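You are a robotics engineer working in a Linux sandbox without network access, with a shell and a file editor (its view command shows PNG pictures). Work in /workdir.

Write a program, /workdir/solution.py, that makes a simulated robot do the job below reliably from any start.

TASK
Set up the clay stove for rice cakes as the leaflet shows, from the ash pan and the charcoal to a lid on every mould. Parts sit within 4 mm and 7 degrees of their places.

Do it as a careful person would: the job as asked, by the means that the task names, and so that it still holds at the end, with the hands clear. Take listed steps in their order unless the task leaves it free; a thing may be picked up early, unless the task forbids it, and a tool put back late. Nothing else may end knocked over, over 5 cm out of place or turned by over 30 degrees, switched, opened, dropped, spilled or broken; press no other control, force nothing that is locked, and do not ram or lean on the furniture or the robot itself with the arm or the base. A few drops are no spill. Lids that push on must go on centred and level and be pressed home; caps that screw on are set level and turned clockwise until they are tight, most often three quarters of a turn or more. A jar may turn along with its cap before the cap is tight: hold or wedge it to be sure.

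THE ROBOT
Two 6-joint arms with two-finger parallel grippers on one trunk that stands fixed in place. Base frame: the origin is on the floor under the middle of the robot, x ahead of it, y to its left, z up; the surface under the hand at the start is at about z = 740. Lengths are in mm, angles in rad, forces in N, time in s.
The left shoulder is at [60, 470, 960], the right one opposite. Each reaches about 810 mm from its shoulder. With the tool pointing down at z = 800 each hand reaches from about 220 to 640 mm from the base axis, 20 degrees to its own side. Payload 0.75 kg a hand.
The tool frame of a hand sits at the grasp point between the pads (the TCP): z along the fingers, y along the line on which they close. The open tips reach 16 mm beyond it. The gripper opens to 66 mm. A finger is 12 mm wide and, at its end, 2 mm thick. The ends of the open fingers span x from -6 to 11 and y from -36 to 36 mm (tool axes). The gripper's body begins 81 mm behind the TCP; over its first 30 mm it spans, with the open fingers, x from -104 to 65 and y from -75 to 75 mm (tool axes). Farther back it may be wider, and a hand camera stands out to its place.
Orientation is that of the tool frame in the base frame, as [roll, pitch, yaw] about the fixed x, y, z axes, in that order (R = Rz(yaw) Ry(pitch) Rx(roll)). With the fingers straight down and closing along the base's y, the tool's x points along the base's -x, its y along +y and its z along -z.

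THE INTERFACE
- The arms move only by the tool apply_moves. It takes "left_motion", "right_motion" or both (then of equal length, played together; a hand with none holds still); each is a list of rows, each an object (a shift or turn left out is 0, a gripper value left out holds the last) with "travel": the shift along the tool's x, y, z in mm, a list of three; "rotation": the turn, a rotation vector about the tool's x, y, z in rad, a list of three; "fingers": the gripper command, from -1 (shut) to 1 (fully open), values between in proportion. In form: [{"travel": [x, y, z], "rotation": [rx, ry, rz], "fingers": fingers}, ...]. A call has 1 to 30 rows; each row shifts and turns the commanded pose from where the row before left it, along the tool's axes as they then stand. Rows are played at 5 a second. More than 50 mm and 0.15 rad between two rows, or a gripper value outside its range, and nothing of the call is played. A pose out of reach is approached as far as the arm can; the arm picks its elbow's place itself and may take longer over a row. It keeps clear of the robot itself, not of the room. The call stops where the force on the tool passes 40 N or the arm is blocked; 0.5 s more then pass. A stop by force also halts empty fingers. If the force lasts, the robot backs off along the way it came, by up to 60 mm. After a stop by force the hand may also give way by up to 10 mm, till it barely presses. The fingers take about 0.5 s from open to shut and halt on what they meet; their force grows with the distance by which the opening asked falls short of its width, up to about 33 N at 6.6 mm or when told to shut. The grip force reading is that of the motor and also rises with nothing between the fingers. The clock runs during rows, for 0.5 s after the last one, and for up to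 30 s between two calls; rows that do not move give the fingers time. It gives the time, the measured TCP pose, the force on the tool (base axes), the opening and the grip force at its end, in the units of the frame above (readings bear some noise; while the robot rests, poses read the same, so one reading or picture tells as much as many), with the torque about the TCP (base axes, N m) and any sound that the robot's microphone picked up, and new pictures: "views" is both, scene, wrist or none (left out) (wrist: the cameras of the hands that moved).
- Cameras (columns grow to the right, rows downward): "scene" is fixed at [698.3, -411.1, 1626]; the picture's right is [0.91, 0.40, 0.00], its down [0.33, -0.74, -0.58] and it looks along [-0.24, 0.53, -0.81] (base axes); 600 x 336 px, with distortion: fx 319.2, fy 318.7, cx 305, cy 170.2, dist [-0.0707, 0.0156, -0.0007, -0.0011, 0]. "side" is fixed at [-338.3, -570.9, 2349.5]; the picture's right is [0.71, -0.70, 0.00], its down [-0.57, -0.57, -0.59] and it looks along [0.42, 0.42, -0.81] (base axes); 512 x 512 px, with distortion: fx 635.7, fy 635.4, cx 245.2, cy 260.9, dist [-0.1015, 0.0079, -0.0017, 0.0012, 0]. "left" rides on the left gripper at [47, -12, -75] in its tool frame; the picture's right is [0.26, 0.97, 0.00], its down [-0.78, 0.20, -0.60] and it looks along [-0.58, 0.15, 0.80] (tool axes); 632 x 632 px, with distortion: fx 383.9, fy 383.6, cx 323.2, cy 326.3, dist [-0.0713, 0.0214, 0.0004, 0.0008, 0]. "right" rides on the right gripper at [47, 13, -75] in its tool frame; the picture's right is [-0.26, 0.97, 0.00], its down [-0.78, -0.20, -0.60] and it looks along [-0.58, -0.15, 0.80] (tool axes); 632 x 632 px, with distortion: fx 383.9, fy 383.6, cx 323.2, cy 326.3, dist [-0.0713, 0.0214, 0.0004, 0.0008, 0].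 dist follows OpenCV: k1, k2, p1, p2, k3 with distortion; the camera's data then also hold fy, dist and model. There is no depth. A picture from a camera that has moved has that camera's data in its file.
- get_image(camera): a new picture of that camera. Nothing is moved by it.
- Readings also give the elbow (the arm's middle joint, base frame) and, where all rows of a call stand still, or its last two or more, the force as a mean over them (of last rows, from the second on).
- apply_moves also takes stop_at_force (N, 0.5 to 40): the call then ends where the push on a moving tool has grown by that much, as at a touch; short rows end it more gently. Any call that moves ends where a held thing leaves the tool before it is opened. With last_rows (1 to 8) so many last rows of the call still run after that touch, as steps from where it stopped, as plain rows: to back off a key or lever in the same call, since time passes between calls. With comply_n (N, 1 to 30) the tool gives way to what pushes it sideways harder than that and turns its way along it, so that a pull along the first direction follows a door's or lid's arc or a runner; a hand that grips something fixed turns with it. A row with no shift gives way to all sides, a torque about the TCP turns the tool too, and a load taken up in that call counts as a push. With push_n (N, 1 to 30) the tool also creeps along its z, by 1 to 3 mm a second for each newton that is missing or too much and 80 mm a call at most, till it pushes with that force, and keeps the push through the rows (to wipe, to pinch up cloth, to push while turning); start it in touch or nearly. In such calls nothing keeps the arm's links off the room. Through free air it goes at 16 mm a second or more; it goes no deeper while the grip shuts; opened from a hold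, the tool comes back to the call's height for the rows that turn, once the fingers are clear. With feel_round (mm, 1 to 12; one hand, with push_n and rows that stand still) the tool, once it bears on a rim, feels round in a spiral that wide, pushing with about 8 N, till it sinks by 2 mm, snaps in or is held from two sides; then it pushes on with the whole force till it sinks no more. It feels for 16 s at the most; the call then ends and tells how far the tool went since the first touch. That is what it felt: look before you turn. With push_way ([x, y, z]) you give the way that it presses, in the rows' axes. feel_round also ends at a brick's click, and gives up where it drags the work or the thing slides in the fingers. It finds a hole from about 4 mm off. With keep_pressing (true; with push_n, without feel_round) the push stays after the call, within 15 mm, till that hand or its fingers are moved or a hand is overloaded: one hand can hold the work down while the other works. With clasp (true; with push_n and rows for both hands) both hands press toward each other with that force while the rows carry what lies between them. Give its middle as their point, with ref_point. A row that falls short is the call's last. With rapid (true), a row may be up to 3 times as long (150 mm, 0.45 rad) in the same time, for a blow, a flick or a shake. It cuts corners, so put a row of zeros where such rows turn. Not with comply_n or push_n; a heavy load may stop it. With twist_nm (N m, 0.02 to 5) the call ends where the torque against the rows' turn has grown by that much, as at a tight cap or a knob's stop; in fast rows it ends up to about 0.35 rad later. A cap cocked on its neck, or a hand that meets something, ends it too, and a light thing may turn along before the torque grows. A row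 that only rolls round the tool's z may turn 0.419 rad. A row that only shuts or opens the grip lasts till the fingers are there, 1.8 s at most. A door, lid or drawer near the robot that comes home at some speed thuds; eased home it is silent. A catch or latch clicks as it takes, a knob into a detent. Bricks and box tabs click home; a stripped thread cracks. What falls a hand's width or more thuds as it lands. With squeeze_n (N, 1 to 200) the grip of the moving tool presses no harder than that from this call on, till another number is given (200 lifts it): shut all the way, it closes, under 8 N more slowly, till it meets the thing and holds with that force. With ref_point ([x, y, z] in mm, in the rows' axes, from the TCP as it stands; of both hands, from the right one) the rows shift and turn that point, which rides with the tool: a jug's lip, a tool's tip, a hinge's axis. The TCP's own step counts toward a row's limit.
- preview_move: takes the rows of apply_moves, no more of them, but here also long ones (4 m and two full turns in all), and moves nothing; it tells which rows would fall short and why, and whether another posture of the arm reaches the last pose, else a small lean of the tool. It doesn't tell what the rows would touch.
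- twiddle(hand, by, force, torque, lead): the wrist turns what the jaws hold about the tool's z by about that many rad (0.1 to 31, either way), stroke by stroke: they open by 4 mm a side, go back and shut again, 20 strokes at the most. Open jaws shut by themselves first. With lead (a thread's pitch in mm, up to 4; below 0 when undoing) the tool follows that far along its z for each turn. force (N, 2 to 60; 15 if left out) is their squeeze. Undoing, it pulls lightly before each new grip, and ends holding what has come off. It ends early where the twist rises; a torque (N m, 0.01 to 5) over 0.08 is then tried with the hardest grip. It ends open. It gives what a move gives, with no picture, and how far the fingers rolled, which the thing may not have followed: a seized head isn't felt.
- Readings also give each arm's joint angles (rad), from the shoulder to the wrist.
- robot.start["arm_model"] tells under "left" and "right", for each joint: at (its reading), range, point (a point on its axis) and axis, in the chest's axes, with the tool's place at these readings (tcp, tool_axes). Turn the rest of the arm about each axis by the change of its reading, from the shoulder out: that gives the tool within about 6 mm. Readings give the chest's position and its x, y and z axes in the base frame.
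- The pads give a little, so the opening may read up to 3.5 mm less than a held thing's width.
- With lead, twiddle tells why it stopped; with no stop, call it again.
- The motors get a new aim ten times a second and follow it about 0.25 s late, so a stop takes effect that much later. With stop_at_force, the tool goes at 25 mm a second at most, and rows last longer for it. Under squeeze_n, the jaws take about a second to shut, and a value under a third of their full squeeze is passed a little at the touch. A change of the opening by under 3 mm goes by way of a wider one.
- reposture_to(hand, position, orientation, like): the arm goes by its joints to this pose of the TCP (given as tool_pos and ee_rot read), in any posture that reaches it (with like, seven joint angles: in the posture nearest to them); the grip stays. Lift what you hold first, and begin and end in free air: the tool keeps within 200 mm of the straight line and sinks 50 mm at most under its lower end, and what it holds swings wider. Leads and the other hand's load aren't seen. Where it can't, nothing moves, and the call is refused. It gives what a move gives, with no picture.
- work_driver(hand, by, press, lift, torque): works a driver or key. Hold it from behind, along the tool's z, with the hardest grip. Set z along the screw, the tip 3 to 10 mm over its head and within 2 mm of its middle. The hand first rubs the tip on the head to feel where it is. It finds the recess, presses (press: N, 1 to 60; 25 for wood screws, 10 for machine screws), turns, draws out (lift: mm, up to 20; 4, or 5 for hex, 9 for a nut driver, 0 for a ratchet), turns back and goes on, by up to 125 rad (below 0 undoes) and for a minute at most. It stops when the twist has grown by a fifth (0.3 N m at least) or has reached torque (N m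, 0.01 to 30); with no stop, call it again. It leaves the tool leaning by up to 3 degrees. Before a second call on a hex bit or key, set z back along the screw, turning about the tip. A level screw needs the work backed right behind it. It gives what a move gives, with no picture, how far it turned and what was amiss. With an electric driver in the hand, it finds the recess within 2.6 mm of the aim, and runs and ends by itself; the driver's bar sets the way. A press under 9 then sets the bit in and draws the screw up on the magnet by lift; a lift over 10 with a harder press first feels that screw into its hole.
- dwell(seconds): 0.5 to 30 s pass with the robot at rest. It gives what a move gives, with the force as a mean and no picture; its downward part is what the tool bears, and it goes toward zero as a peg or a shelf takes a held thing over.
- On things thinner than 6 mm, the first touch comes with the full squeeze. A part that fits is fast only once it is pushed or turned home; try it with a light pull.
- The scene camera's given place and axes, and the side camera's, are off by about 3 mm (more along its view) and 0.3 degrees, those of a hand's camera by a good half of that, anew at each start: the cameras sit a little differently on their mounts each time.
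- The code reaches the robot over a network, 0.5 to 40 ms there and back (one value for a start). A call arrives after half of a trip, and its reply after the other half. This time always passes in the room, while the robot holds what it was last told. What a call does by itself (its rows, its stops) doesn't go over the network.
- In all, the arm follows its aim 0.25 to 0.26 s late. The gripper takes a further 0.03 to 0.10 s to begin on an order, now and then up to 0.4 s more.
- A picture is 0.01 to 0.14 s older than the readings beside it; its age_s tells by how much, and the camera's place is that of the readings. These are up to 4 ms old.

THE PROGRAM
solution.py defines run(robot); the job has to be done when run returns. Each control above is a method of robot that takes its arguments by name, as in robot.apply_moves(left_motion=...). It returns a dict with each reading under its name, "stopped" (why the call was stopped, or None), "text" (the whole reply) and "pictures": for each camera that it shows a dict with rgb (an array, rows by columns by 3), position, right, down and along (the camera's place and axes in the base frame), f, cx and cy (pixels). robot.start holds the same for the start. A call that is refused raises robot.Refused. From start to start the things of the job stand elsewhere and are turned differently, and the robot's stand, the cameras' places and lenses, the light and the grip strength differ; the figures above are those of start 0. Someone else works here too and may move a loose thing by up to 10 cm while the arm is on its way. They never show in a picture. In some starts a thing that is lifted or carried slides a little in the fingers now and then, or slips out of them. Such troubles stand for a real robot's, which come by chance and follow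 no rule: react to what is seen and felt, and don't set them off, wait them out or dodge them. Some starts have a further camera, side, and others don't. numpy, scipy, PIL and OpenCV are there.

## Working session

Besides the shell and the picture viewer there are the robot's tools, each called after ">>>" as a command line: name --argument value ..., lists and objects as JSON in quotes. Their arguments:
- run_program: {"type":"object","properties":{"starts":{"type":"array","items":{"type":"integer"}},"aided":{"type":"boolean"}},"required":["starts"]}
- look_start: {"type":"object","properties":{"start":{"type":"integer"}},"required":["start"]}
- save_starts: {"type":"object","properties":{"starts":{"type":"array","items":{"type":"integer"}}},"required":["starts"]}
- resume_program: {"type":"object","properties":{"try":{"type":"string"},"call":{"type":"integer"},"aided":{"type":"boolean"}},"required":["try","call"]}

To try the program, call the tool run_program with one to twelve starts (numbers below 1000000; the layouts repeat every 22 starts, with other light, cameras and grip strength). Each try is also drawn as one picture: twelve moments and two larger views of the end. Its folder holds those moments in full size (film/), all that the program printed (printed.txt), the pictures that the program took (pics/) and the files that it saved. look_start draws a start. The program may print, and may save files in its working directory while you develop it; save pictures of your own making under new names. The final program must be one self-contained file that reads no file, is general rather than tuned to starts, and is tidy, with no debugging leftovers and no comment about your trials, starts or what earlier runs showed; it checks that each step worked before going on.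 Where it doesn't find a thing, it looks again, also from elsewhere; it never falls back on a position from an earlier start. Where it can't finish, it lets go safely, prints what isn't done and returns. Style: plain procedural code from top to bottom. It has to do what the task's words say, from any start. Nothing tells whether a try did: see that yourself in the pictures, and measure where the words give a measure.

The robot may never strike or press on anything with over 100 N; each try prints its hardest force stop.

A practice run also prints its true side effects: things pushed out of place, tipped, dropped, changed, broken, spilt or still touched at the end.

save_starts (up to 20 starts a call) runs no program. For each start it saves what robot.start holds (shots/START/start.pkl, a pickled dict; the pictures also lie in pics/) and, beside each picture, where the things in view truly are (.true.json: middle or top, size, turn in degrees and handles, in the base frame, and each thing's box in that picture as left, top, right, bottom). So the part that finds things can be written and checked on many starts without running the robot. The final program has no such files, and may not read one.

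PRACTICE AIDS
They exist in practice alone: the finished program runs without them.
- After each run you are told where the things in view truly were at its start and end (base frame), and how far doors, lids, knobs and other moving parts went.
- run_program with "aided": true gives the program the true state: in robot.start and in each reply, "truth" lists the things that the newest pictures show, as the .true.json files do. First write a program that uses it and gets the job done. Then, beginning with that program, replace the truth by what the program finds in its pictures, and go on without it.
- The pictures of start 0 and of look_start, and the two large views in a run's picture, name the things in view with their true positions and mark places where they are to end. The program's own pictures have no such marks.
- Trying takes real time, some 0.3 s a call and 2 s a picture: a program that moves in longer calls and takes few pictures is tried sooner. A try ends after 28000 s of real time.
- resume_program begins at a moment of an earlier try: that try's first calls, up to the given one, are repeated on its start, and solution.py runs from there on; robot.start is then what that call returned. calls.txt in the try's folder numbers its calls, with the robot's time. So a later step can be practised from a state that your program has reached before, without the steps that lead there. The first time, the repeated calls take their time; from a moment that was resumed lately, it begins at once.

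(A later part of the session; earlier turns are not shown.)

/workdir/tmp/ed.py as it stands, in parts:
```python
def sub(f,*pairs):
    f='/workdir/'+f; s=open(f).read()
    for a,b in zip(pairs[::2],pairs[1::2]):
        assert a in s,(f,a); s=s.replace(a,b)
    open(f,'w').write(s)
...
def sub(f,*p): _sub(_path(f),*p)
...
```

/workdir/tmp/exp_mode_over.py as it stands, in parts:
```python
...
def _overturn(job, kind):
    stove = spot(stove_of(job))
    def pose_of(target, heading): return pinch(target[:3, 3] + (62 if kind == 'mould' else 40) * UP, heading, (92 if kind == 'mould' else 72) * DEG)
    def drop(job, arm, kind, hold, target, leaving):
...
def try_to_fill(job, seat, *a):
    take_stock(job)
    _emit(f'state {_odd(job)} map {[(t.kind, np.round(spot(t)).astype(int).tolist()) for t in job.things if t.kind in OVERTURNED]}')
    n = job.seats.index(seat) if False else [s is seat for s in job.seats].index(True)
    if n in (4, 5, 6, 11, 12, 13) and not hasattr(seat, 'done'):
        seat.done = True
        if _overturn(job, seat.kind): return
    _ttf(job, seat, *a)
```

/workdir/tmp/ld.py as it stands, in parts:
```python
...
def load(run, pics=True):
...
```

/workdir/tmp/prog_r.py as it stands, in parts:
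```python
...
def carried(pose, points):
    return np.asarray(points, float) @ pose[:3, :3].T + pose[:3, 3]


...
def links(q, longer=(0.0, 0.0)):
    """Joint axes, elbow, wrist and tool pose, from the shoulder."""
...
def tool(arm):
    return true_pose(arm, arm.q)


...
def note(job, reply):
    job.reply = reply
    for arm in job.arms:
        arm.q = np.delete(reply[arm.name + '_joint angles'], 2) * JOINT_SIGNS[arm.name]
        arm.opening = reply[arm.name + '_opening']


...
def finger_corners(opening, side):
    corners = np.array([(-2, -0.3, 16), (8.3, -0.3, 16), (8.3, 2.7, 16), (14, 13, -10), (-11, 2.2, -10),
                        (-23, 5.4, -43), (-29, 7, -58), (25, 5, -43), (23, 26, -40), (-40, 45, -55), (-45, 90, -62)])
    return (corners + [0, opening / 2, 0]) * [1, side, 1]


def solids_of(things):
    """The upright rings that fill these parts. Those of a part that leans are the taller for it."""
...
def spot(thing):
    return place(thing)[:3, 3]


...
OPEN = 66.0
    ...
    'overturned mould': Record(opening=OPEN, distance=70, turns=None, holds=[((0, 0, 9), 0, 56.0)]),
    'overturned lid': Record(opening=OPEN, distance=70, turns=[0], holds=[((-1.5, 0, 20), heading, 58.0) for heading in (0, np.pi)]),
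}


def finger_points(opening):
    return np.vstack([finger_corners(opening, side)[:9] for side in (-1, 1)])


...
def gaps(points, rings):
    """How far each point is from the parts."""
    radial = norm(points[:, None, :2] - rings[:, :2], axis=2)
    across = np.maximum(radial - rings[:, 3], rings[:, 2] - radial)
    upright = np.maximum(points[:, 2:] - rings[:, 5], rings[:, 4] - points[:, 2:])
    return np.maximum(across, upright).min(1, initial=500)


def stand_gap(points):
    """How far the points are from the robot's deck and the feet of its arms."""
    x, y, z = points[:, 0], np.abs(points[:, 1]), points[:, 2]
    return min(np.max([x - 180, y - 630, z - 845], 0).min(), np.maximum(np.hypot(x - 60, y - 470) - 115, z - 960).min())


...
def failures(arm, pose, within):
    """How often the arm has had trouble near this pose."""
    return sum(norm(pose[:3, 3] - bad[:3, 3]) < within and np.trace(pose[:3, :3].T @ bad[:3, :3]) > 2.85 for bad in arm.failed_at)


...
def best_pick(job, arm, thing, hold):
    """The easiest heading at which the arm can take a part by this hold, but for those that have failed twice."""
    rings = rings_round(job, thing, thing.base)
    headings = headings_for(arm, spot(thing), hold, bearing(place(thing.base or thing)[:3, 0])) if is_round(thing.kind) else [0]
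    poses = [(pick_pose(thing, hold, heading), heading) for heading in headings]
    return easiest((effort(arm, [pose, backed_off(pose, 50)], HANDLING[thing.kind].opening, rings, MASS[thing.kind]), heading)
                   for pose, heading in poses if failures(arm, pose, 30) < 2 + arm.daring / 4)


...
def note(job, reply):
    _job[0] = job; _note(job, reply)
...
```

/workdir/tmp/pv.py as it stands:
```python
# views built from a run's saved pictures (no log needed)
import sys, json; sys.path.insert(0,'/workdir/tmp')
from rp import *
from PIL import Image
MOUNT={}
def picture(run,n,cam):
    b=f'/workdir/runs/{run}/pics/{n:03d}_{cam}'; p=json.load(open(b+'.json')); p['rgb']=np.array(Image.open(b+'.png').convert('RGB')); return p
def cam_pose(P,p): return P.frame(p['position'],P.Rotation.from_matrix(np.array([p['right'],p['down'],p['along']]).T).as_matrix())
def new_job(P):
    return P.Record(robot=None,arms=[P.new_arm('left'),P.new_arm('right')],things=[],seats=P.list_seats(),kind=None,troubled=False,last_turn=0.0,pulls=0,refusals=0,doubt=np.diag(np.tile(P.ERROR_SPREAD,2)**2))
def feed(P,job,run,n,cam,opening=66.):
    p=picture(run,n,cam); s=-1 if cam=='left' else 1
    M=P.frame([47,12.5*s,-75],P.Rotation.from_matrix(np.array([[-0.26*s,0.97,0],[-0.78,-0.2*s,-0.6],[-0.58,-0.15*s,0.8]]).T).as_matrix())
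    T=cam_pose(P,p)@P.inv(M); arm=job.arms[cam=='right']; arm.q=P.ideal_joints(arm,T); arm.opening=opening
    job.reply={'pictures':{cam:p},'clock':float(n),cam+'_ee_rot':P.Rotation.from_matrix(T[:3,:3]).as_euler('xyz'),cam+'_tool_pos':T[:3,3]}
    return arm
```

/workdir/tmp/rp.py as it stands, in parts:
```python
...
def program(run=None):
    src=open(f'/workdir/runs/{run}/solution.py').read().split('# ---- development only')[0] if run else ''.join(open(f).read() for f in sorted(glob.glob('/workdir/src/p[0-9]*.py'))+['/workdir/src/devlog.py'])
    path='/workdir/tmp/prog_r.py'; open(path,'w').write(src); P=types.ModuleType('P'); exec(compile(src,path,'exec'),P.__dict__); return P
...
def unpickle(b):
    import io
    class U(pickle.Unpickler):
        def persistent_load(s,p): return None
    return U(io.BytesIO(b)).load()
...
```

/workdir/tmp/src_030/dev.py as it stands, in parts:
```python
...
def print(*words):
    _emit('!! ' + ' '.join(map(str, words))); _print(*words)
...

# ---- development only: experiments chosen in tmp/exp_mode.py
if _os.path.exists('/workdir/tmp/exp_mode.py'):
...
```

```bash
cd /workdir/tmp && cat > t149.py <<'E'
from pv import *
P=program(); L=load('032_start149',False); job=new_job(P)
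for i in list(range(384,401))+list(range(412,428))+list(range(448,456)):
    n,kw,r=L[i]; P.note(job,r); a=job.arms[0]
    print(i,n[:5],len(kw.get('left_motion',[])),np.array(r['left_tool_pos']),'F',np.array(r['left_force']),'T',np.array(r['left_wrist_torque']),'op',r['left_opening'],'q',a.q,'el',np.array(r['left_elbow']).astype(int),'STOP' if r['stopped'] else '')
E
python t149.py; ls ../runs/032_start149/pics | sed -n '1,400p' | tr '\n' ' ' | tail -c 900; cat ../runs/032_start149/calls.txt | sed -n '386,392p' | cut -c1-300
```

```text
384 apply 4 [398.8 343.3 974.5] F [ 0.6  0.6 -7.4] T [-0.1  -0.27 -0.06] op 65.6 q [-0.43 -0.22  2.18  0.2   0.72 -0.45] el [  51  473 1268] 
385 apply 26 [336.3 242.3 829.2] F [ 2.6 -2.9  3.9] T [0.25 0.17 0.04] op 65.6 q [-0.81  0.62  1.59  0.22  1.52 -2.81] el [ 216  309 1167] 
386 apply 3 [328.  256.9 792.9] F [  3.6 -13.5  13.6] T [ 0.55 -1.   -0.43] op 65.1 q [-0.8   0.65  1.68  0.22  1.39 -2.84] el [ 219  304 1165] 
387 apply 1 [328.5 256.8 792.4] F [  1.6 -15.4  16.4] T [ 0.72 -1.53 -0.55] op 65.0 q [-0.8   0.65  1.69  0.23  1.38 -2.84] el [ 215  306 1163] 
388 apply 1 [328.4 256.7 792.5] F [  1.5 -19.1  18.4] T [ 0.91 -1.71 -0.76] op 65.0 q [-0.8   0.64  1.69  0.22  1.38 -2.84] el [ 219  307 1162] 
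389 apply 1 [328.4 256.9 792.6] F [  3.  -21.4  20.2] T [ 1.02 -1.79 -0.83] op 64.5 q [-0.8   0.64  1.69  0.22  1.38 -2.83] el [ 220  308 1163] 
390 apply 1 [328.4 257.1 792.6] F [ -4.7 -21.1  24.2] T [ 0.71 -2.8  -1.16] op 64.4 q [-0.8   0.64  1.69  0.22  1.38 -2.83] el [ 216  307 1162] 
391 apply 3 [328.1 256.4 792.4] F [-4.2  3.8  1.1] T [-0.13 -0.41 -0.18] op 65.2 q [-0.8   0.64  1.7   0.22  1.36 -2.83] el [ 220  308 1166] STOP
392 apply 1 [327.9 256.1 792.4] F [-1.9  1.2  0.6] T [-0.03 -0.23 -0.03] op 65.5 q [-0.8   0.64  1.7   0.22  1.36 -2.83] el [ 220  308 1166] 
393 apply 4 [336.3 241.1 831.5] F [-0.6  2.4 -6. ] T [-0.19 -0.21 -0.07] op 65.6 q [-0.81  0.59  1.61  0.2   1.5  -2.78] el [ 212  310 1176] 
394 apply 0 [336.5 240.8 832. ] F [-1.1  2.1 -6.5] T [-0.21 -0.24 -0.1 ] op 65.6 q [-0.81  0.59  1.61  0.2   1.5  -2.78] el [ 212  310 1176] 
395 repos 0 [339.6 243.9 831.8] F [ 0.5 -3.9  6.1] T [ 0.28  0.02 -0.06] op 65.3 q [-0.79  0.59  1.61  0.2   1.5  -2.77] el [ 212  317 1175] 
396 apply 5 [331.5 247.4 818.3] F [-8.4  8.9  2.4] T [-0.29 -0.16 -0.02] op 65.6 q [-0.8   0.64  1.6   0.2   1.51 -2.79] el [ 218  311 1166] 
397 apply 2 [328.4 257.7 793.1] F [ -1.3 -25.3  25. ] T [ 1.43 -2.08 -1.18] op 62.8 q [-0.79  0.65  1.69  0.21  1.39 -2.83] el [ 221  309 1164] 
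398 apply 1 [329.2 258.2 792.3] F [ -1.8 -27.6  27.7] T [ 1.32 -2.45 -0.89] op 62.1 q [-0.79  0.64  1.69  0.22  1.38 -2.84] el [ 221  309 1164] 
399 apply 1 [328.5 259.  793.1] F [ -5.8 -24.6  28.2] T [ 0.64 -3.02 -0.93] op 61.9 q [-0.79  0.64  1.69  0.22  1.38 -2.83] el [ 220  308 1163] 
400 apply 1 [327.5 258.  793.5] F [-2.9 -0.4  2.2] T [-0.01 -0.54 -0.12] op 63.6 q [-0.8   0.64  1.69  0.22  1.38 -2.83] el [ 221  308 1164] STOP
412 apply 0 [336.3 240.  832.2] F [-1.1  1.9 -5.8] T [-0.33 -0.17  0.04] op 66.2 q [-0.81  0.61  1.59  0.21  1.51 -2.75] el [ 212  310 1170] 
413 repos 0 [339.8 243.5 831.3] F [-1.5 -4.7  7.4] T [ 0.42 -0.19 -0.16] op 65.1 q [-0.8   0.61  1.59  0.21  1.51 -2.72] el [ 215  313 1169] 
414 apply 26 [311.9 334.3 811.7] F [ 1.8 -0.2  3.6] T [-0.25  0.   -0.18] op 66.3 q [-0.09  0.15  2.64 -1.58  0.6  -0.56] el [ 162  460 1247] 
415 apply 3 [313.  325.2 795.7] F [-5.6  2.   3.7] T [ 0.33 -1.16  0.9 ] op 66.3 q [-0.13  0.23  2.63 -1.7   0.59 -0.41] el [ 185  454 1238] STOP
416 apply 1 [312.3 325.3 795.7] F [ 5.1 -0.4 -5.6] T [-0.11  0.02  0.05] op 66.3 q [-0.13  0.23  2.63 -1.69  0.59 -0.42] el [ 184  453 1239] 
417 apply 4 [305.4 353.9 834.7] F [ 8.7 -2.  -6.2] T [ 0.26 -0.06  0.16] op 66.3 q [-0.    0.02  2.66 -1.34  0.64 -0.73] el [ 124  470 1257] 
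418 apply 0 [305.1 353.9 834.8] F [ 8.  -1.6 -6.7] T [ 0.24 -0.12  0.2 ] op 66.3 q [-0.    0.02  2.66 -1.34  0.64 -0.73] el [ 124  470 1257] 
419 repos 0 [305.  359.1 832.2] F [-1.6 -1.7  3.4] T [ 0.21 -0.04  0.21] op 66.3 q [ 0.02  0.02  2.67 -1.33  0.64 -0.7 ] el [ 122  473 1255] 
420 apply 6 [312.2 321.8 816.5] F [-6.2  2.4  4.4] T [-0.25  0.06 -0.19] op 66.3 q [-0.14  0.14  2.62 -1.55  0.6  -0.59] el [ 159  453 1249] 
421 apply 2 [314.9 312.7 797.4] F [-2.9  2.2  5.4] T [ 0.3  -0.84  0.46] op 64.9 q [-0.17  0.23  2.62 -1.73  0.59 -0.39] el [ 185  448 1237] STOP
422 apply 1 [314.8 312.8 797.4] F [-2.6  1.7  1.9] T [ 0.07 -0.51  0.19] op 65.0 q [-0.17  0.23  2.62 -1.73  0.59 -0.39] el [ 185  448 1237] 
423 apply 4 [308.2 341.8 834.6] F [ 4.7 -1.4 -7.1] T [ 0.27 -0.08  0.23] op 66.1 q [-0.05  0.04  2.65 -1.39  0.64 -0.69] el [ 131  468 1257] 
424 apply 0 [307.9 342.3 834.8] F [ 5.6 -1.5 -7.1] T [ 0.22 -0.08  0.2 ] op 66.1 q [-0.04  0.03  2.65 -1.38  0.64 -0.69] el [ 131  468 1257] 
425 repos 0 [309.9 346.8 834.5] F [-0.6 -1.5  4.2] T [ 0.33 -0.09  0.03] op 66.1 q [-0.02  0.04  2.65 -1.38  0.64 -0.66] el [ 128  469 1258] 
426 apply 6 [312.1 321.2 818. ] F [-5.1  2.2  3.7] T [-0.24  0.03 -0.17] op 66.1 q [-0.13  0.13  2.63 -1.57  0.61 -0.58] el [ 156  454 1248] 
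427 apply 2 [315.4 310.  798.3] F [-3.7  4.1  1.9] T [-0.16 -0.55  0.33] op 64.8 q [-0.18  0.23  2.62 -1.76  0.6  -0.38] el [ 186  448 1239] STOP
448 apply 0 [318.2 332.6 833.3] F [ 6.  -0.9 -5.8] T [ 0.28 -0.03  0.16] op 65.8 q [-0.09  0.06  2.65 -1.53  0.61 -0.6 ] el [ 138  464 1257] 
449 repos 0 [319.  336.3 833.3] F [ 1.3 -1.1 -1.8] T [0.02 0.01 0.12] op 65.8 q [-0.07  0.06  2.65 -1.53  0.62 -0.59] el [ 137  467 1257] 
450 apply 5 [313.8 320.3 823.3] F [-6.7  1.8  3.8] T [-0.23  0.02 -0.21] op 65.8 q [-0.14  0.11  2.63 -1.57  0.61 -0.61] el [ 149  457 1251] 
451 apply 3 [321.8 299.4 784.6] F [-6.   2.7  5.3] T [-0.03 -0.07 -0.05] op 65.8 q [-0.23  0.31  2.59 -1.87  0.6  -0.32] el [ 203  438 1228] 
452 apply 1 [322.8 298.  783.4] F [-6.2  1.1  5.5] T [ 0.35 -0.02 -0.02] op 65.8 q [-0.23  0.32  2.58 -1.89  0.61 -0.33] el [ 211  435 1225] 
453 apply 3 [327.9 289.3 765.9] F [-7.2  2.4  6. ] T [ 0.14 -0.05  0.02] op 65.8 q [-0.27  0.4   2.55 -2.01  0.61 -0.22] el [ 225  422 1211] 
454 apply 1 [328.7 288.  765.6] F [-9.8  3.   9.1] T [ 0.05 -0.58  0.63] op 55.0 q [-0.27  0.41  2.55 -2.03  0.62 -0.21] el [ 226  423 1213] 
455 apply 5 [320.9 297.1 795. ] F [ -1.4  -3.5 -16. ] T [-0.47 -0.26  0.39] op 55.0 q [-0.24  0.26  2.58 -1.78  0.58 -0.48] el [ 188  439 1233] 
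t.json 347_left.png 348_left.json 348_left.png 365_left.json 365_left.png 367_right.json 367_right.png 371_right.json 371_right.png 377_right.json 377_right.png 378_right.json 378_right.png 380_left.json 380_left.png 385_left.json 385_left.png 386_left.json 386_left.png 388_left.json 388_left.png 399_left.json 399_left.png 401_right.json 401_right.png 405_right.json 405_right.png 411_right.json 411_right.png 412_right.json 412_right.png 414_left.json 414_left.png 419_left.json 419_left.png 420_left.json 420_left.png 421_left.json 421_left.png 431_left.json 431_left.png 432_left.json 432_left.png 443_left.json 443_left.png 452_left.json 452_left.png 462_left.json 462_left.png 468_left.json 468_left.png 474_left.json 474_left.png 480_left.json 480_left.png 487_left.json 487_left.png 493_left.json 493_left.png 499_left.json 499_left.png 504_left.json 504_left.png 510_left.json 510_left.png 386 685.6 s apply_moves
387 686.3 s apply_moves
388 687.0 s apply_moves
389 687.8 s apply_moves
390 688.5 s apply_moves
391 689.4 s apply_moves
392 691.0 s apply_moves
```

```bash
cd /workdir/tmp && cat pv.py | head -60; cat > t149b.py <<'E'
from pv import *
import pickle, io
from rp import unpickle
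P=program(); L=load('032_start149',False)
S=pickle.load(open('../runs/032_start149/states.pkl','rb'))
print(sorted(S)[-15:])
for s,calls in ((394,[389,399]),(418,[415,421,427]),(448,[451,453])):
    job=unpickle(S[s])
    for i in calls:
        n,kw,r=L[i]; P.note(job,r); a=job.arms[0]
        T=P.tool(a); print(i,'tool',T[:3,3],'x',T[:3,0],'z',T[:3,2])
        _,el,wr,_=P.links(a.q)
        print('  wrist',wr+a.shoulder,'elbow',el+a.shoulder)
        for name,pts in (('body',P.HAND_BODY),('fingers',P.finger_points(66))):
            W=P.carried(T,pts)
            for t in job.things:
                g=P.gaps(W,P.solids_of([t]))
                if g.min()<25: print('  ',name,t.kind,P.spot(t),'gap %.1f'%g.min(),'at',pts[g.argmin()])
            print('  ',name,'lowest',W[:,2].min(),pts[W[:,2].argmin()], 'stand',P.stand_gap(W))
print([(t['name'],np.round(t['centre'])) for t in L[385][2]['truth']])
print([(t.kind,P.spot(t)) for t in job.things if not t.base])
E
python t149b.py
```

```text
# views built from a run's saved pictures (no log needed)
import sys, json; sys.path.insert(0,'/workdir/tmp')
from rp import *
from PIL import Image
MOUNT={}
def picture(run,n,cam):
    b=f'/workdir/runs/{run}/pics/{n:03d}_{cam}'; p=json.load(open(b+'.json')); p['rgb']=np.array(Image.open(b+'.png').convert('RGB')); return p
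def cam_pose(P,p): return P.frame(p['position'],P.Rotation.from_matrix(np.array([p['right'],p['down'],p['along']]).T).as_matrix())
def new_job(P):
    return P.Record(robot=None,arms=[P.new_arm('left'),P.new_arm('right')],things=[],seats=P.list_seats(),kind=None,troubled=False,last_turn=0.0,pulls=0,refusals=0,doubt=np.diag(np.tile(P.ERROR_SPREAD,2)**2))
def feed(P,job,run,n,cam,opening=66.):
    p=picture(run,n,cam); s=-1 if cam=='left' else 1
    M=P.frame([47,12.5*s,-75],P.Rotation.from_matrix(np.array([[-0.26*s,0.97,0],[-0.78,-0.2*s,-0.6],[-0.58,-0.15*s,0.8]]).T).as_matrix())
    T=cam_pose(P,p)@P.inv(M); arm=job.arms[cam=='right']; arm.q=P.ideal_joints(arm,T); arm.opening=opening
    job.reply={'pictures':{cam:p},'clock':float(n),cam+'_ee_rot':P.Rotation.from_matrix(T[:3,:3]).as_euler('xyz'),cam+'_tool_pos':T[:3,3]}
    return arm
[254, 272, 299, 334, 366, 384, 394, 403, 412, 418, 424, 430, 436, 442, 448]
389 tool [329.27 255.88 793.4 ] x [ 0.3  -0.76 -0.57] z [-0.18  0.54 -0.82]
  wrist [370.45 151.62 957.19] elbow [ 218.96  306.98 1164.34]
   body stove [485.24 343.31 740.25] gap 14.9 at [ 26. -75. -81.]
   body plate [485.81 343.37 851.52] gap 14.1 at [-26. -75. -81.]
   body lowest 817.0746195160699 [ 62.  22. -73.] stand 86.11381225987225
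   fingers stove [485.24 343.31 740.25] gap 14.1 at [ 23. -59. -40.]
   fingers plate [485.81 343.37 851.52] gap 13.8 at [-23.  -38.4 -43. ]
   fingers overturned lid [323.53 275.94 739.92] gap 3.9 at [ -2.  -32.7  16. ]
   fingers lowest 774.7993404541478 [ 8.3 35.7 16. ] stand 108.05804997531999
399 tool [329.66 257.91 793.88] x [ 0.3  -0.76 -0.58] z [-0.19  0.55 -0.82]
  wrist [372.36 153.49 957.19] elbow [ 219.94  307.94 1164.34]
   body stove [485.24 343.31 740.25] gap 12.4 at [ 26. -75. -81.]
   body plate [485.81 343.37 851.52] gap 14.1 at [-26. -75. -81.]
   body mould [454.19 282.36 850.4 ] gap 23.7 at [-26. -75. -81.]
   body lowest 817.2557084743005 [ 62.  22. -73.] stand 87.23365975711539
   fingers stove [485.24 343.31 740.25] gap 11.9 at [ 23. -59. -40.]
   fingers plate [485.81 343.37 851.52] gap 11.9 at [-29. -40. -58.]
   fingers overturned lid [323.53 275.94 739.92] gap 4.3 at [ -2.  -32.7  16. ]
   fingers lowest 775.4391231137108 [ 8.3 35.7 16. ] stand 108.90125780105541
415 tool [307.14 319.2  795.18] x [ 0.24 -0.75  0.62] z [ 0.2  -0.59 -0.78]
  wrist [268.35 442.12 950.87] elbow [ 184.86  453.29 1238.8 ]
   body stove [485.19 343.34 740.26] gap 17.1 at [ 26. -50. -81.]
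   body plate [485.77 343.4  851.53] gap 13.6 at [ 26. -75. -81.]
   body lowest 797.0948774584091 [-104.   25.  -85.] stand 29.428678262052472
   fingers stove [485.19 343.34 740.26] gap 1.5 at [ 23. -59. -40.]
   fingers plate [485.77 343.4  851.53] gap 13.7 at [ 23. -59. -40.]
   fingers overturned lid [323.53 276.01 739.85] gap 13.8 at [  8.3 -32.7  16. ]
   fingers lowest 781.0455489872415 [-2.  32.7 16. ] stand 68.54715286347863
421 tool [308.72 307.69 796.75] x [ 0.2  -0.75  0.63] z [ 0.2  -0.6  -0.78]
  wrist [270.92 432.71 951.  ] elbow [ 185.42  447.82 1238.17]
   body stove [485.19 343.34 740.26] gap 10.8 at [-26. -75. -81.]
   body plate [485.77 343.4  851.53] gap 16.3 at [ 26. -75. -81.]
   body mould [417.66 339.61 850.59] gap 22.9 at [ 26. -75. -81.]
   body lid [417.96 338.66 867.  ] gap 22.7 at [ 26. -75. -81.]
   body lowest 796.6521658036061 [-104.   25.  -85.] stand 31.75178015073351
   fingers stove [485.19 343.34 740.26] gap 0.8 at [ 23. -59. -40.]
   fingers plate [485.77 343.4  851.53] gap 12.9 at [ 23. -59. -40.]
   fingers overturned lid [323.53 276.01 739.85] gap 4.7 at [  8.3 -32.7  16. ]
   fingers lowest 782.0361498392888 [-2.  32.7 16. ] stand 68.69296551090008
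427 tool [308.79 304.5  797.45] x [ 0.22 -0.74  0.64] z [ 0.21 -0.6  -0.77]
  wrist [269.38 430.82 950.23] elbow [ 185.74  446.47 1237.91]
   body stove [485.19 343.34 740.26] gap 11.6 at [-26. -75. -81.]
   body plate [485.77 343.4  851.53] gap 16.0 at [ 26. -75. -81.]
   body mould [417.66 339.61 850.59] gap 23.1 at [ 26. -75. -81.]
   body lid [417.96 338.66 867.  ] gap 22.9 at [ 26. -75. -81.]
   body lowest 796.0045259123058 [-104.   25.  -85.] stand 30.96371063428475
   fingers stove [485.19 343.34 740.26] gap 1.1 at [ 23. -59. -40.]
   fingers plate [485.77 343.4  851.53] gap 13.3 at [ 23. -59. -40.]
   fingers overturned lid [323.53 276.01 739.85] gap 5.3 at [  8.3 -32.7  16. ]
   fingers lowest 783.1480795105639 [-2.  32.7 16. ] stand 69.22461657480804
451 tool [315.08 294.49 784.38] x [ 0.24 -0.73  0.64] z [ 0.21 -0.6  -0.77]
  wrist [275.7  420.63 936.1 ] elbow [ 205.17  436.77 1227.25]
   body stove [484.85 343.21 740.26] gap 5.7 at [-26. -75. -81.]
   body plate [485.44 343.26 851.54] gap 2.0 at [ 26. -75. -81.]
   body mould [417.33 339.47 850.6 ] gap 14.4 at [ 26. -75. -81.]
   body lid [417.63 338.52 867.01] gap 14.1 at [ 26. -75. -81.]
   body lowest 783.1583905286429 [-104.   25.  -85.] stand 37.02272869030929
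   fingers stove [484.85 343.21 740.26] gap -4.2 at [ 23. -59. -40.]
   fingers plate [485.44 343.26 851.54] gap 21.1 at [ 23. -59. -40.]
   fingers overturned lid [323.18 275.94 739.72] gap 2.1 at [  8.3 -32.7  16. ]
   fingers lowest 770.4944273265226 [-2.  32.7 16. ] stand 76.20873966918003
453 tool [321.21 283.62 766.73] x [ 0.25 -0.73  0.64] z [ 0.22 -0.6  -0.77]
  wrist [280.08 409.33 918.04] elbow [ 226.14  424.2  1212.78]
   body stove [484.85 343.21 740.26] gap -2.9 at [ 26. -75. -81.]
   body plate [485.44 343.26 851.54] gap -1.2 at [  26.  -75. -100.]
   body mould [417.33 339.47 850.6 ] gap 13.5 at [  26.  -75. -100.]
   body lid [417.63 338.52 867.01] gap 13.3 at [  26.  -75. -100.]
   body lowest 765.2752019891539 [-104.   25.  -85.] stand 42.33156934646644
   fingers stove [484.85 343.21 740.26] gap -4.4 at [ 23. -59. -40.]
   fingers overturned lid [323.18 275.94 739.72] gap 2.9 at [-2.  32.7 16. ]
   fingers lowest 752.8606683950983 [-2.  32.7 16. ] stand 82.49065231003664
[('clay stove', array([487., 346., 800.])), ('ash pan', array([445., 408., 764.])), ('charcoal basket', array([486., 346., 812.])), ('mould plate', array([487., 346., 857.])), ('clay mould', array([488., 346., 861.])), ('mould lid', array([352., 167., 757.])), ('clay mould', array([419., 342., 861.])), ('mould lid', array([451., 403., 884.])), ('clay mould', array([517., 407., 861.])), ('mould lid', array([516., 406., 884.])), ('clay mould', array([451., 404., 861.])), ('mould lid', array([424., 138., 757.])), ('clay mould', array([556., 351., 861.])), ('mould lid', array([322., 285., 757.])), ('clay mould', array([456., 285., 861.])), ('mould lid', array([419., 341., 884.]))]
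[('stove', array([484.85, 343.21, 740.26])), ('overturned lid', array([323.18, 275.94, 739.72])), ('overturned lid', array([355.61, 159.82, 739.98])), ('overturned lid', array([416.89, 141.16, 739.94]))]
```

```bash
cd /workdir/tmp && cat ed.py; cat fakeall.sh; cat fake.py | head -120; cat ../build.sh ../final.sh; cat chk.py
```

```text
def sub(f,*pairs):
    f='/workdir/'+f; s=open(f).read()
    for a,b in zip(pairs[::2],pairs[1::2]):
        assert a in s,(f,a); s=s.replace(a,b)
    open(f,'w').write(s)
def between(f,a,b,new):
    f='/workdir/'+f; s=open(f).read(); i=s.index(a); j=s.index(b,i+1) if b else len(s); open(f,'w').write(s[:i]+new+s[j:])
import glob as _g
_sub,_between=sub,between
def _path(f): return f if '/' in f else 'src/'+_g.glob(f'/workdir/src/{f}_*.py')[0].split('/')[-1]
def sub(f,*p): _sub(_path(f),*p)
def between(f,*p): _between(_path(f),*p)
#!/bin/sh
cd /workdir; python -c "import sys; sys.path.insert(0,'tmp'); import off"; echo ${@:-$(seq 0 21)} | OMP_NUM_THREADS=1 xargs -P 2 -n 1 python tmp/fake.py 2>&1 | stdbuf -oL cut -c1-250
import sys; sys.path.insert(0,'/workdir/tmp')
from fakelib import *
import fakelib, collections
SAID=[]
def say(*w):
    if 'set up' in str(w[0]): return
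    SAID.append(' '.join(map(str,w))); fakelib.JOB=JOBS[-1]
    pickle.dump([(t.kind,place(t),t.seated) for t in JOBS[-1].things],open(f'/workdir/tmp/stuck{n}.pkl','wb')); raise SystemError(SAID[-1]+' '+str([np.round(spot(t)[:2]).tolist() for t in JOBS[-1].things if not t.seated and t.kind in SAID[-1]]))
G['print']=say; JOBS=[]; su=G['set_up']; G['set_up']=lambda job:(JOBS.append(job),su(job))
for n in [int(a) for a in sys.argv[1:] if a[0]!='-'] or range(22):
    LINES.clear(); SAID.clear(); R=fakelib.R=Fake(n); st=[w for w in R.W if w.kind=='stove'][0]; p0=st.pose.copy(); R.limits=[]
    try: run(R)
    except Trouble as e: SAID.append('END '+str(e))
    except SystemError as e: SAID[:]=[str(e)]
    except Exception: print(''.join(traceback.format_exc().splitlines(True)[-5:]))
    print(n,'t',int(R.clock),'cpu',int(time.process_time()-R.cpu),'moved',np.round((st.pose-p0)[:2,3]),'door',int(bearing(-st.pose[:3,1])/DEG),'in',sum(norm((w.pose-st.pose)[:2,3])<100 for w in R.W)-1,'drags',' '.join([l.split()[1][:-2] for l in LINES if l.startswith('drag')][:9]),'|',' '.join([l.split()[1]+l.split()[2][1:] for l in LINES if l.startswith('take')][:30]),dict(collections.Counter(SAID)) or '',R.limits[:1] or '',flush=True)
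    pickle.dump(R.trail,open(f'/workdir/tmp/trail{n}.pkl','wb'))
#!/bin/sh
cd /workdir && cat src/p[0-9]*.py src/devlog.py src/dev.py > solution.py && python -c "import ast;ast.parse(open('solution.py').read())"
#!/bin/sh
cd /workdir && cat src/p[0-9]*.py | grep -v '^ *log(' > solution.py && python - <<'PY'
import ast, re
src = open('/workdir/solution.py').read()
tree = ast.parse(src)
names = [n.name for n in tree.body if isinstance(n, (ast.FunctionDef, ast.ClassDef))]
names += [t.id for n in tree.body if isinstance(n, ast.Assign) for x in n.targets for t in ast.walk(x) if isinstance(t, ast.Name)]
for n in names:
    if len(re.findall(r'\b' + n + r'\b', src)) < 2 and n != 'run': print('unused', n)
for f in [n for n in ast.walk(tree) if isinstance(n, ast.FunctionDef)]:
    stored = {n.id for n in ast.walk(f) if isinstance(n, ast.Name) and isinstance(n.ctx, ast.Store)} | {a.arg for a in f.args.args}
    loaded = {n.id for n in ast.walk(f) if isinstance(n, ast.Name) and isinstance(n.ctx, ast.Load)}
    for n in stored - loaded - {'_'}: print('unused local', f.name, n)
print('lines', src.count('\n'), 'longest', max(map(len, src.split('\n'))), 'log' , len(re.findall(r'\blog\(', src)), 'open', src.count('open('))
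PY
# end state against the truth, and the troubles, for the runs with a given number
import sys,glob,pickle,re,numpy as np
for d in sorted(sum((glob.glob(f'/workdir/runs/{a}*') for a in sys.argv[1:]),[]),key=lambda d:(d.split('_')[0],int(d.split('start')[-1]))):
    try: L=pickle.load(open(d+'/log.pkl','rb'))
    except Exception: print(d,'no log'); continue
    T=[e[2]['truth'] for e in L if e[2].get('truth')]
    txt=open(d+'/dev.txt').read().split('\n'); tr=[l[:70] for l in txt if '!!' in l and 'set up' not in l]
    out=''
    if T:
        T=T[-1]; st=[t for t in T if t['name']=='clay stove']; pl=[t for t in T if t['name']=='mould plate']
        if st and pl:
            st,pl=st[0],pl[0]; c=np.array(st['centre'][:2]); a=np.radians(st['yaw']); R=np.array([[np.cos(a),np.sin(a)],[-np.sin(a),np.cos(a)]])
            H=np.array([[0,0]]+[67.8*np.array([np.cos(x),np.sin(x)]) for x in np.radians(30+60*np.arange(6))]); E={}
            for t in T:
                p=R@(t['centre'][:2]-c); n=t['name'].split()[-1]
                e={'pan':np.hypot(p[0],p[1]+74.3),'basket':np.hypot(*p),'plate':np.hypot(*p)}.get(n,np.linalg.norm(H-p,axis=1).min())
                if n!='stove': E.setdefault(n,[]).append((round(float(e),1),t['tilt']))
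            out=' '.join(f'{n} {max(v)[0]}/{max(x[1] for x in v)}' for n,v in E.items())+' dyaw %d'%((pl['yaw']-st['yaw']+90)%180-90)
    ins=[l for l in txt if '  in [' in l]
    print(d.split('/')[-1],'L%d'%(int(d.split('start')[-1])%22),int(L[-1][2]['clock']),'s',out,'| in',len(ins),'| takes',sum(' take ' in l for l in txt),'|',tr[:4],len(tr))
```

```bash
cd /workdir/tmp && cat > e120.py <<'E'
from ed import *
sub('p3', """def finger_points(opening):
    return np.vstack([finger_corners(opening, side)[:9] for side in (-1, 1)])
""", """def finger_points(opening):
    return np.vstack([np.r_[finger_corners(opening, side)[:9], [(-10, side * (opening / 2 + 28), -42)]] for side in (-1, 1)])
""",
"""holds=[((-1.5, 0, 20), heading, 58.0) for heading in (0, np.pi)]),""",
"""holds=[((-1.5, 0, 20), heading, 58.0) for heading in (0, np.pi)]
                             + [((3, 0, 12), side * np.pi / 2, 45.5) for side in (-1, 1)]),""",
"failures(arm, pose, 30) < 2", "failures(arm, pose, 45) < 2")
sub('p3', """    'overturned lid': Record(opening=OPEN, distance=70, turns=[0], holds=[((-1.5, 0, 20), heading, 58.0) for heading in (0, np.pi)]
                             + [((3, 0, 12), side * np.pi / 2, 45.5) for side in (-1, 1)]),""",
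"""    'overturned lid': Record(opening=OPEN, distance=70, turns=[0],
                             holds=[((-1.5, 0, 20), turn * np.pi, 58.0) for turn in (0, 1)]
                             + [((3, 0, 12), side * np.pi / 2, 45.5) for side in (-1, 1)]),""")
E
python e120.py; cd ..; cat tmp/fakeall.out | head -24; (time timeout 560 tmp/fakeall.sh 0 1 2 3) 2>&1 | tail
```

```text
0 t 554 cpu 17 moved [ 1. 24.] door 115 in 17 drags -35 -35 0 | L0 L0 L22 L22 L0 L0 L0 L0 L0 L0 L0 L16 L28 R8 L0 R36 L0 L0 L0 L0 L8 L32 R0 L0 R0 L0  
1 t 646 cpu 21 moved [ 4. 38.] door 81 in 17 drags 27 22 30 0 | L0 L0 L22 L22 L8 L8 L0 L0 R28 L32 R0 L0 R28 R16 R16 R32 L8 R0 L16 R0 L0 R32 R16 R16 R32  
3 t 503 cpu 15 moved [-0. -2.] door -123 in 17 drags -30 -30 -30 -30 | L0 L28 L28 L0 L0 L0 L0 L0 L0 L0 L8 L16 L28 L32 L0 L0 L0 L0 L0 L32 R16 L0  
2 t 607 cpu 19 moved [-31.  28.] door 110 in 17 drags -35 -30 0 | L0 L0 L0 L0 L28 L28 L0 L0 L0 L0 L0 L0 L0 L16 R8 L0 R40 L0 R8 L0 L0 L0 L8 L32 L32 L46 L0 R0 L0  
5 t 518 cpu 16 moved [ 4. 38.] door 130 in 17 drags -30 -20 0 | L0 L0 L28 L28 L0 L0 L0 L0 L0 L0 L8 L22 L32 R32 L0 R32 L0 L0 L0 L0 L0 L16 L32 L32  
4 t 739 cpu 28 moved [-10.  13.] door 97 in 17 drags -28 -22 -35 0 | L0 L0 L22 L22 L0 L0 L0 L0 L0 L22 R8 L0 R8 L0 R8 L0 R8 L0 R8 L0 L0 L32 L32 R22 L0 R22 L0 R0 L0 R32  
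6 t 661 cpu 22 moved [-1. 42.] door 89 in 17 drags 0 | L0 L0 L0 L0 L28 L28 L0 L0 L0 L0 L0 L0 L16 R0 L0 R0 L0 R43 L0 R0 L0 L0 L16 L16 L22 R0 L0 R0 L0 R8  
7 t 426 cpu 13 moved [ 4. -0.] door 115 in 15 drags -35 -30 0 | L22 L22 L0 L0 L0 L0 L0 L0 L0 L0 L16 L16 L28 L0 L0 L0 L28 R0 L0 L43 {'the fingers missed the lid [[667.0, 55.0], [467.0, -170.0]]': 1} 
9 t 520 cpu 14 moved [-25.   8.] door -127 in 17 drags 35 15 | L0 L28 L28 L0 L0 L0 L0 L0 L0 L0 L8 L22 L28 R0 L0 L0 L0 L0 L16 L32 R49 L0 R0 L0  
8 t 559 cpu 18 moved [ 3. 35.] door 120 in 17 drags -33 -25 0 | L0 L0 L28 L28 L0 L0 L0 L0 L0 L0 L0 L8 L28 L32 R40 L0 L0 L0 L0 L22 L40 L0 R0 L0 R0 L0  
10 t 537 cpu 16 moved [10. 17.] door 118 in 17 drags -30 -30 | L0 L0 L0 L0 L28 L28 L0 L0 L0 L0 L0 L0 L0 L0 L32 L36 L0 R8 L0 L0 L0 L0 L28 L32 L32 R0 L0  
11 t 682 cpu 24 moved [ 31. -12.] door 102 in 17 drags -27 -25 -30 | L0 L0 L22 L22 L0 L0 L0 L0 L0 L0 L8 R16 L16 R0 L0 R0 L0 R0 L0 L0 L22 L32 R0 L16 R46 L0 R0 L0 R22 L0  
12 t 603 cpu 19 moved [-2. 42.] door -135 in 17 drags 22 20 0 | L0 L0 L0 L0 L28 L28 L0 L0 L0 L0 L0 L0 L16 L32 R22 L0 R16 L0 R28 L0 L0 L0 L0 L8 L32 L32 R0 L0  
13 t 598 cpu 19 moved [ 0. 42.] door 117 in 17 drags -35 -30 0 | L0 L0 L0 L0 L28 L28 L0 L0 L0 L0 L0 L0 L0 L8 L22 L32 R0 L8 L0 L0 L28 L40 L0 R0 L0 R0 L0 R0 L0  
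14 t 498 cpu 13 moved [ 0. 42.] door 115 in 17 drags -35 -30 0 | L22 L22 L0 L0 L0 L0 L0 L0 L0 L0 L28 L32 L32 L0 L0 L0 L16 L22 R22 L0 R0 L0  
15 t 551 cpu 17 moved [-28.  38.] door 119 in 17 drags -35 -25 | L22 L22 L0 L0 L0 L0 L0 L0 L0 L28 L40 L0 R0 L0 R28 L0 L0 L0 L0 L8 L16 R8 L0 R0 L0  
16 t 567 cpu 16 moved [-2. -6.] door 111 in 17 drags -25 -27 -20 | L0 L0 L28 L28 L0 L0 L0 L0 L0 L0 L22 L28 L28 L28 R0 L0 L0 L0 L0 L16 R0 L0 R0 L0 R32 L0  
17 t 530 cpu 15 moved [-3. -3.] door 114 in 17 drags -33 -35 0 | L0 L0 L28 L28 L0 L0 L0 L0 L0 L0 L0 L0 L22 L28 R28 L0 L0 L0 L0 L22 L28 R0 L0 L32 L0  
18 t 682 cpu 25 moved [-0. 42.] door -179 in 17 drags 0 | L0 L28 L28 L0 L0 L8 L8 L0 R0 L0 R0 L0 R16 L8 R0 L16 R0 L22 R8 L8 L8 L0 L22 L32 R32 L22 R8 L22 R43 L8  
19 t 578 cpu 16 moved [26. 41.] door 115 in 17 drags -35 -25 | L0 L0 L22 L22 L0 L0 L0 L0 L0 L0 L8 L22 R0 L0 R32 L0 R0 L0 L0 L0 L0 L8 L32 R0 L0 R8 L0  
21 t 529 cpu 14 moved [-17.  18.] door 105 in 17 drags -35 -20 -20 0 | L0 L0 L36 L36 L28 L28 L0 L0 L0 L0 L0 L0 L0 L28 L32 R0 L0 R0 L0 L8 L0 L0 L0 L0 L8 L28  
20 t 636 cpu 17 moved [ 6. 34.] door 106 in 17 drags -25 -22 -30 | L0 L0 L0 L0 L28 L28 L0 L0 L0 L0 L0 L0 L0 L22 L28 R0 L0 R22 L0 L0 L0 L32 L40 L0 R0 L0 R0 L0 R0 L0  
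0 t 566 cpu 19 moved [ 1. 24.] door 115 in 17 drags -35 -35 0 | L0 L0 L22 L22 L0 L0 L0 L0 L0 L0 L0 L16 L28 R8 L0 R36 L0 L0 L0 L0 L8 L32 R0 L0 R0 L0  
1 t 656 cpu 24 moved [ 4. 38.] door 81 in 17 drags 27 22 30 0 | L0 L0 L22 L22 L8 L8 L0 L0 R28 L32 R0 L0 R28 R16 R16 R32 L8 R0 L16 R0 L0 R32 R16 R16 R32  
3 t 515 cpu 18 moved [-0. -2.] door -123 in 17 drags -30 -30 -30 -30 | L0 L28 L28 L0 L0 L0 L0 L0 L0 L0 L8 L16 L28 L32 L0 L0 L0 L0 L0 L32 R16 L0  
2 t 619 cpu 24 moved [-31.  28.] door 110 in 17 drags -35 -30 0 | L0 L0 L0 L0 L28 L28 L0 L0 L0 L0 L0 L0 L0 L16 R8 L0 R40 L0 R8 L0 L0 L0 L8 L32 L32 L46 L0 R0 L0  

real	0m45.421s
user	1m29.096s
sys	0m0.309s
```

```bash
cd /workdir && (time timeout 570 tmp/fakeall.sh $(seq 4 21)) > tmp/fakeall2.out 2>&1; sort -n tmp/fakeall2.out | cut -c1-220
```

```text
real	3m28.730s
sys	0m0.960s
user	6m51.183s
4 t 748 cpu 31 moved [-10.  13.] door 97 in 17 drags -28 -22 -35 0 | L0 L0 L22 L22 L0 L0 L0 L0 L0 L22 R8 L0 R8 L0 R8 L0 R8 L0 R8 L0 L0 L32 L32 R22 L0 R22 L0 R0 L0 R32  
5 t 529 cpu 19 moved [ 4. 38.] door 130 in 17 drags -30 -20 0 | L0 L0 L28 L28 L0 L0 L0 L0 L0 L0 L8 L22 L32 R32 L0 R32 L0 L0 L0 L0 L0 L16 L32 L32  
6 t 673 cpu 25 moved [-1. 42.] door 89 in 17 drags 0 | L0 L0 L0 L0 L28 L28 L0 L0 L0 L0 L0 L0 L16 R0 L0 R0 L0 R43 L0 R0 L0 L0 L16 L16 L22 R0 L0 R0 L0 R8  
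7 t 530 cpu 20 moved [ 4. -0.] door 115 in 17 drags -35 -30 0 | L22 L22 L0 L0 L0 L0 L0 L0 L0 L0 L16 L16 L28 L0 L0 L0 L28 R0 L0 L43 L0 R0 L0  
8 t 568 cpu 20 moved [ 3. 35.] door 120 in 17 drags -33 -25 0 | L0 L0 L28 L28 L0 L0 L0 L0 L0 L0 L0 L8 L28 L32 R40 L0 L0 L0 L0 L22 L40 L0 R0 L0 R0 L0  
9 t 531 cpu 16 moved [-25.   8.] door -127 in 17 drags 35 15 | L0 L28 L28 L0 L0 L0 L0 L0 L0 L0 L8 L22 L28 R0 L0 L0 L0 L0 L16 L32 R49 L0 R0 L0  
10 t 550 cpu 19 moved [10. 17.] door 118 in 17 drags -30 -30 | L0 L0 L0 L0 L28 L28 L0 L0 L0 L0 L0 L0 L0 L0 L32 L36 L0 R8 L0 L0 L0 L0 L28 L32 L32 R0 L0  
11 t 687 cpu 27 moved [ 31. -12.] door 102 in 17 drags -27 -25 -30 | L0 L0 L22 L22 L0 L0 L0 L0 L0 L0 L8 R16 L16 R0 L0 R0 L0 R0 L0 L0 L22 L32 R0 L16 R46 L0 R0 L0 R22 L0  
12 t 615 cpu 24 moved [-2. 42.] door -135 in 17 drags 22 20 0 | L0 L0 L0 L0 L28 L28 L0 L0 L0 L0 L0 L0 L16 L32 R22 L0 R16 L0 R28 L0 L0 L0 L0 L8 L32 L32 R0 L0  
13 t 609 cpu 24 moved [ 0. 42.] door 117 in 17 drags -35 -30 0 | L0 L0 L0 L0 L28 L28 L0 L0 L0 L0 L0 L0 L0 L8 L22 L32 R0 L8 L0 L0 L28 L40 L0 R0 L0 R0 L0 R0 L0  
14 t 507 cpu 18 moved [ 0. 42.] door 115 in 17 drags -35 -30 0 | L22 L22 L0 L0 L0 L0 L0 L0 L0 L0 L28 L32 L32 L0 L0 L0 L16 L22 R22 L0 R0 L0  
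15 t 558 cpu 21 moved [-28.  38.] door 119 in 17 drags -35 -25 | L22 L22 L0 L0 L0 L0 L0 L0 L0 L28 L40 L0 R0 L0 R28 L0 L0 L0 L0 L8 L16 R8 L0 R0 L0  
16 t 577 cpu 20 moved [-2. -6.] door 111 in 17 drags -25 -27 -20 | L0 L0 L28 L28 L0 L0 L0 L0 L0 L0 L22 L28 L28 L28 R0 L0 L0 L0 L0 L16 R0 L0 R0 L0 R32 L0  
17 t 541 cpu 19 moved [-3. -3.] door 114 in 17 drags -33 -35 0 | L0 L0 L28 L28 L0 L0 L0 L0 L0 L0 L0 L0 L22 L28 R28 L0 L0 L0 L0 L22 L28 R0 L0 L32 L0  
18 t 694 cpu 29 moved [-0. 42.] door -179 in 17 drags 0 | L0 L28 L28 L0 L0 L8 L8 L0 R0 L0 R0 L0 R16 L8 R0 L16 R0 L22 R8 L8 L8 L0 L22 L32 R32 L22 R8 L22 R43 L8  
19 t 589 cpu 21 moved [26. 41.] door 115 in 17 drags -35 -25 | L0 L0 L22 L22 L0 L0 L0 L0 L0 L0 L8 L22 R0 L0 R32 L0 R0 L0 L0 L0 L0 L8 L32 R0 L0 R8 L0  
20 t 647 cpu 24 moved [ 6. 34.] door 106 in 17 drags -25 -22 -30 | L0 L0 L0 L0 L28 L28 L0 L0 L0 L0 L0 L0 L0 L22 L28 R0 L0 R22 L0 L0 L0 L32 L40 L0 R0 L0 R0 L0 R0 L0  
21 t 538 cpu 19 moved [-17.  18.] door 105 in 17 drags -35 -20 -20 0 | L0 L0 L36 L36 L28 L28 L0 L0 L0 L0 L0 L0 L0 L28 L32 R0 L0 R0 L0 L8 L0 L0 L0 L0 L8 L28  
```

```bash
cd /workdir && python - <<'E'
s=open('tmp/exp_mode_over.py').read()
s=s.replace("(62 if kind == 'mould' else 40)","(48 if kind == 'mould' else 40)").replace("(92 if kind == 'mould' else 72)","(76 if kind == 'mould' else 72)")
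s=s.replace("if n in (4, 5, 6, 11, 12, 13)","if n in (4, 5, 6, 7, 11, 13)")
open('tmp/exp_mode.py','w').write(s); open('tmp/exp_mode_over.py','w').write(s)
E
./build.sh
```

```text
(no output)
```

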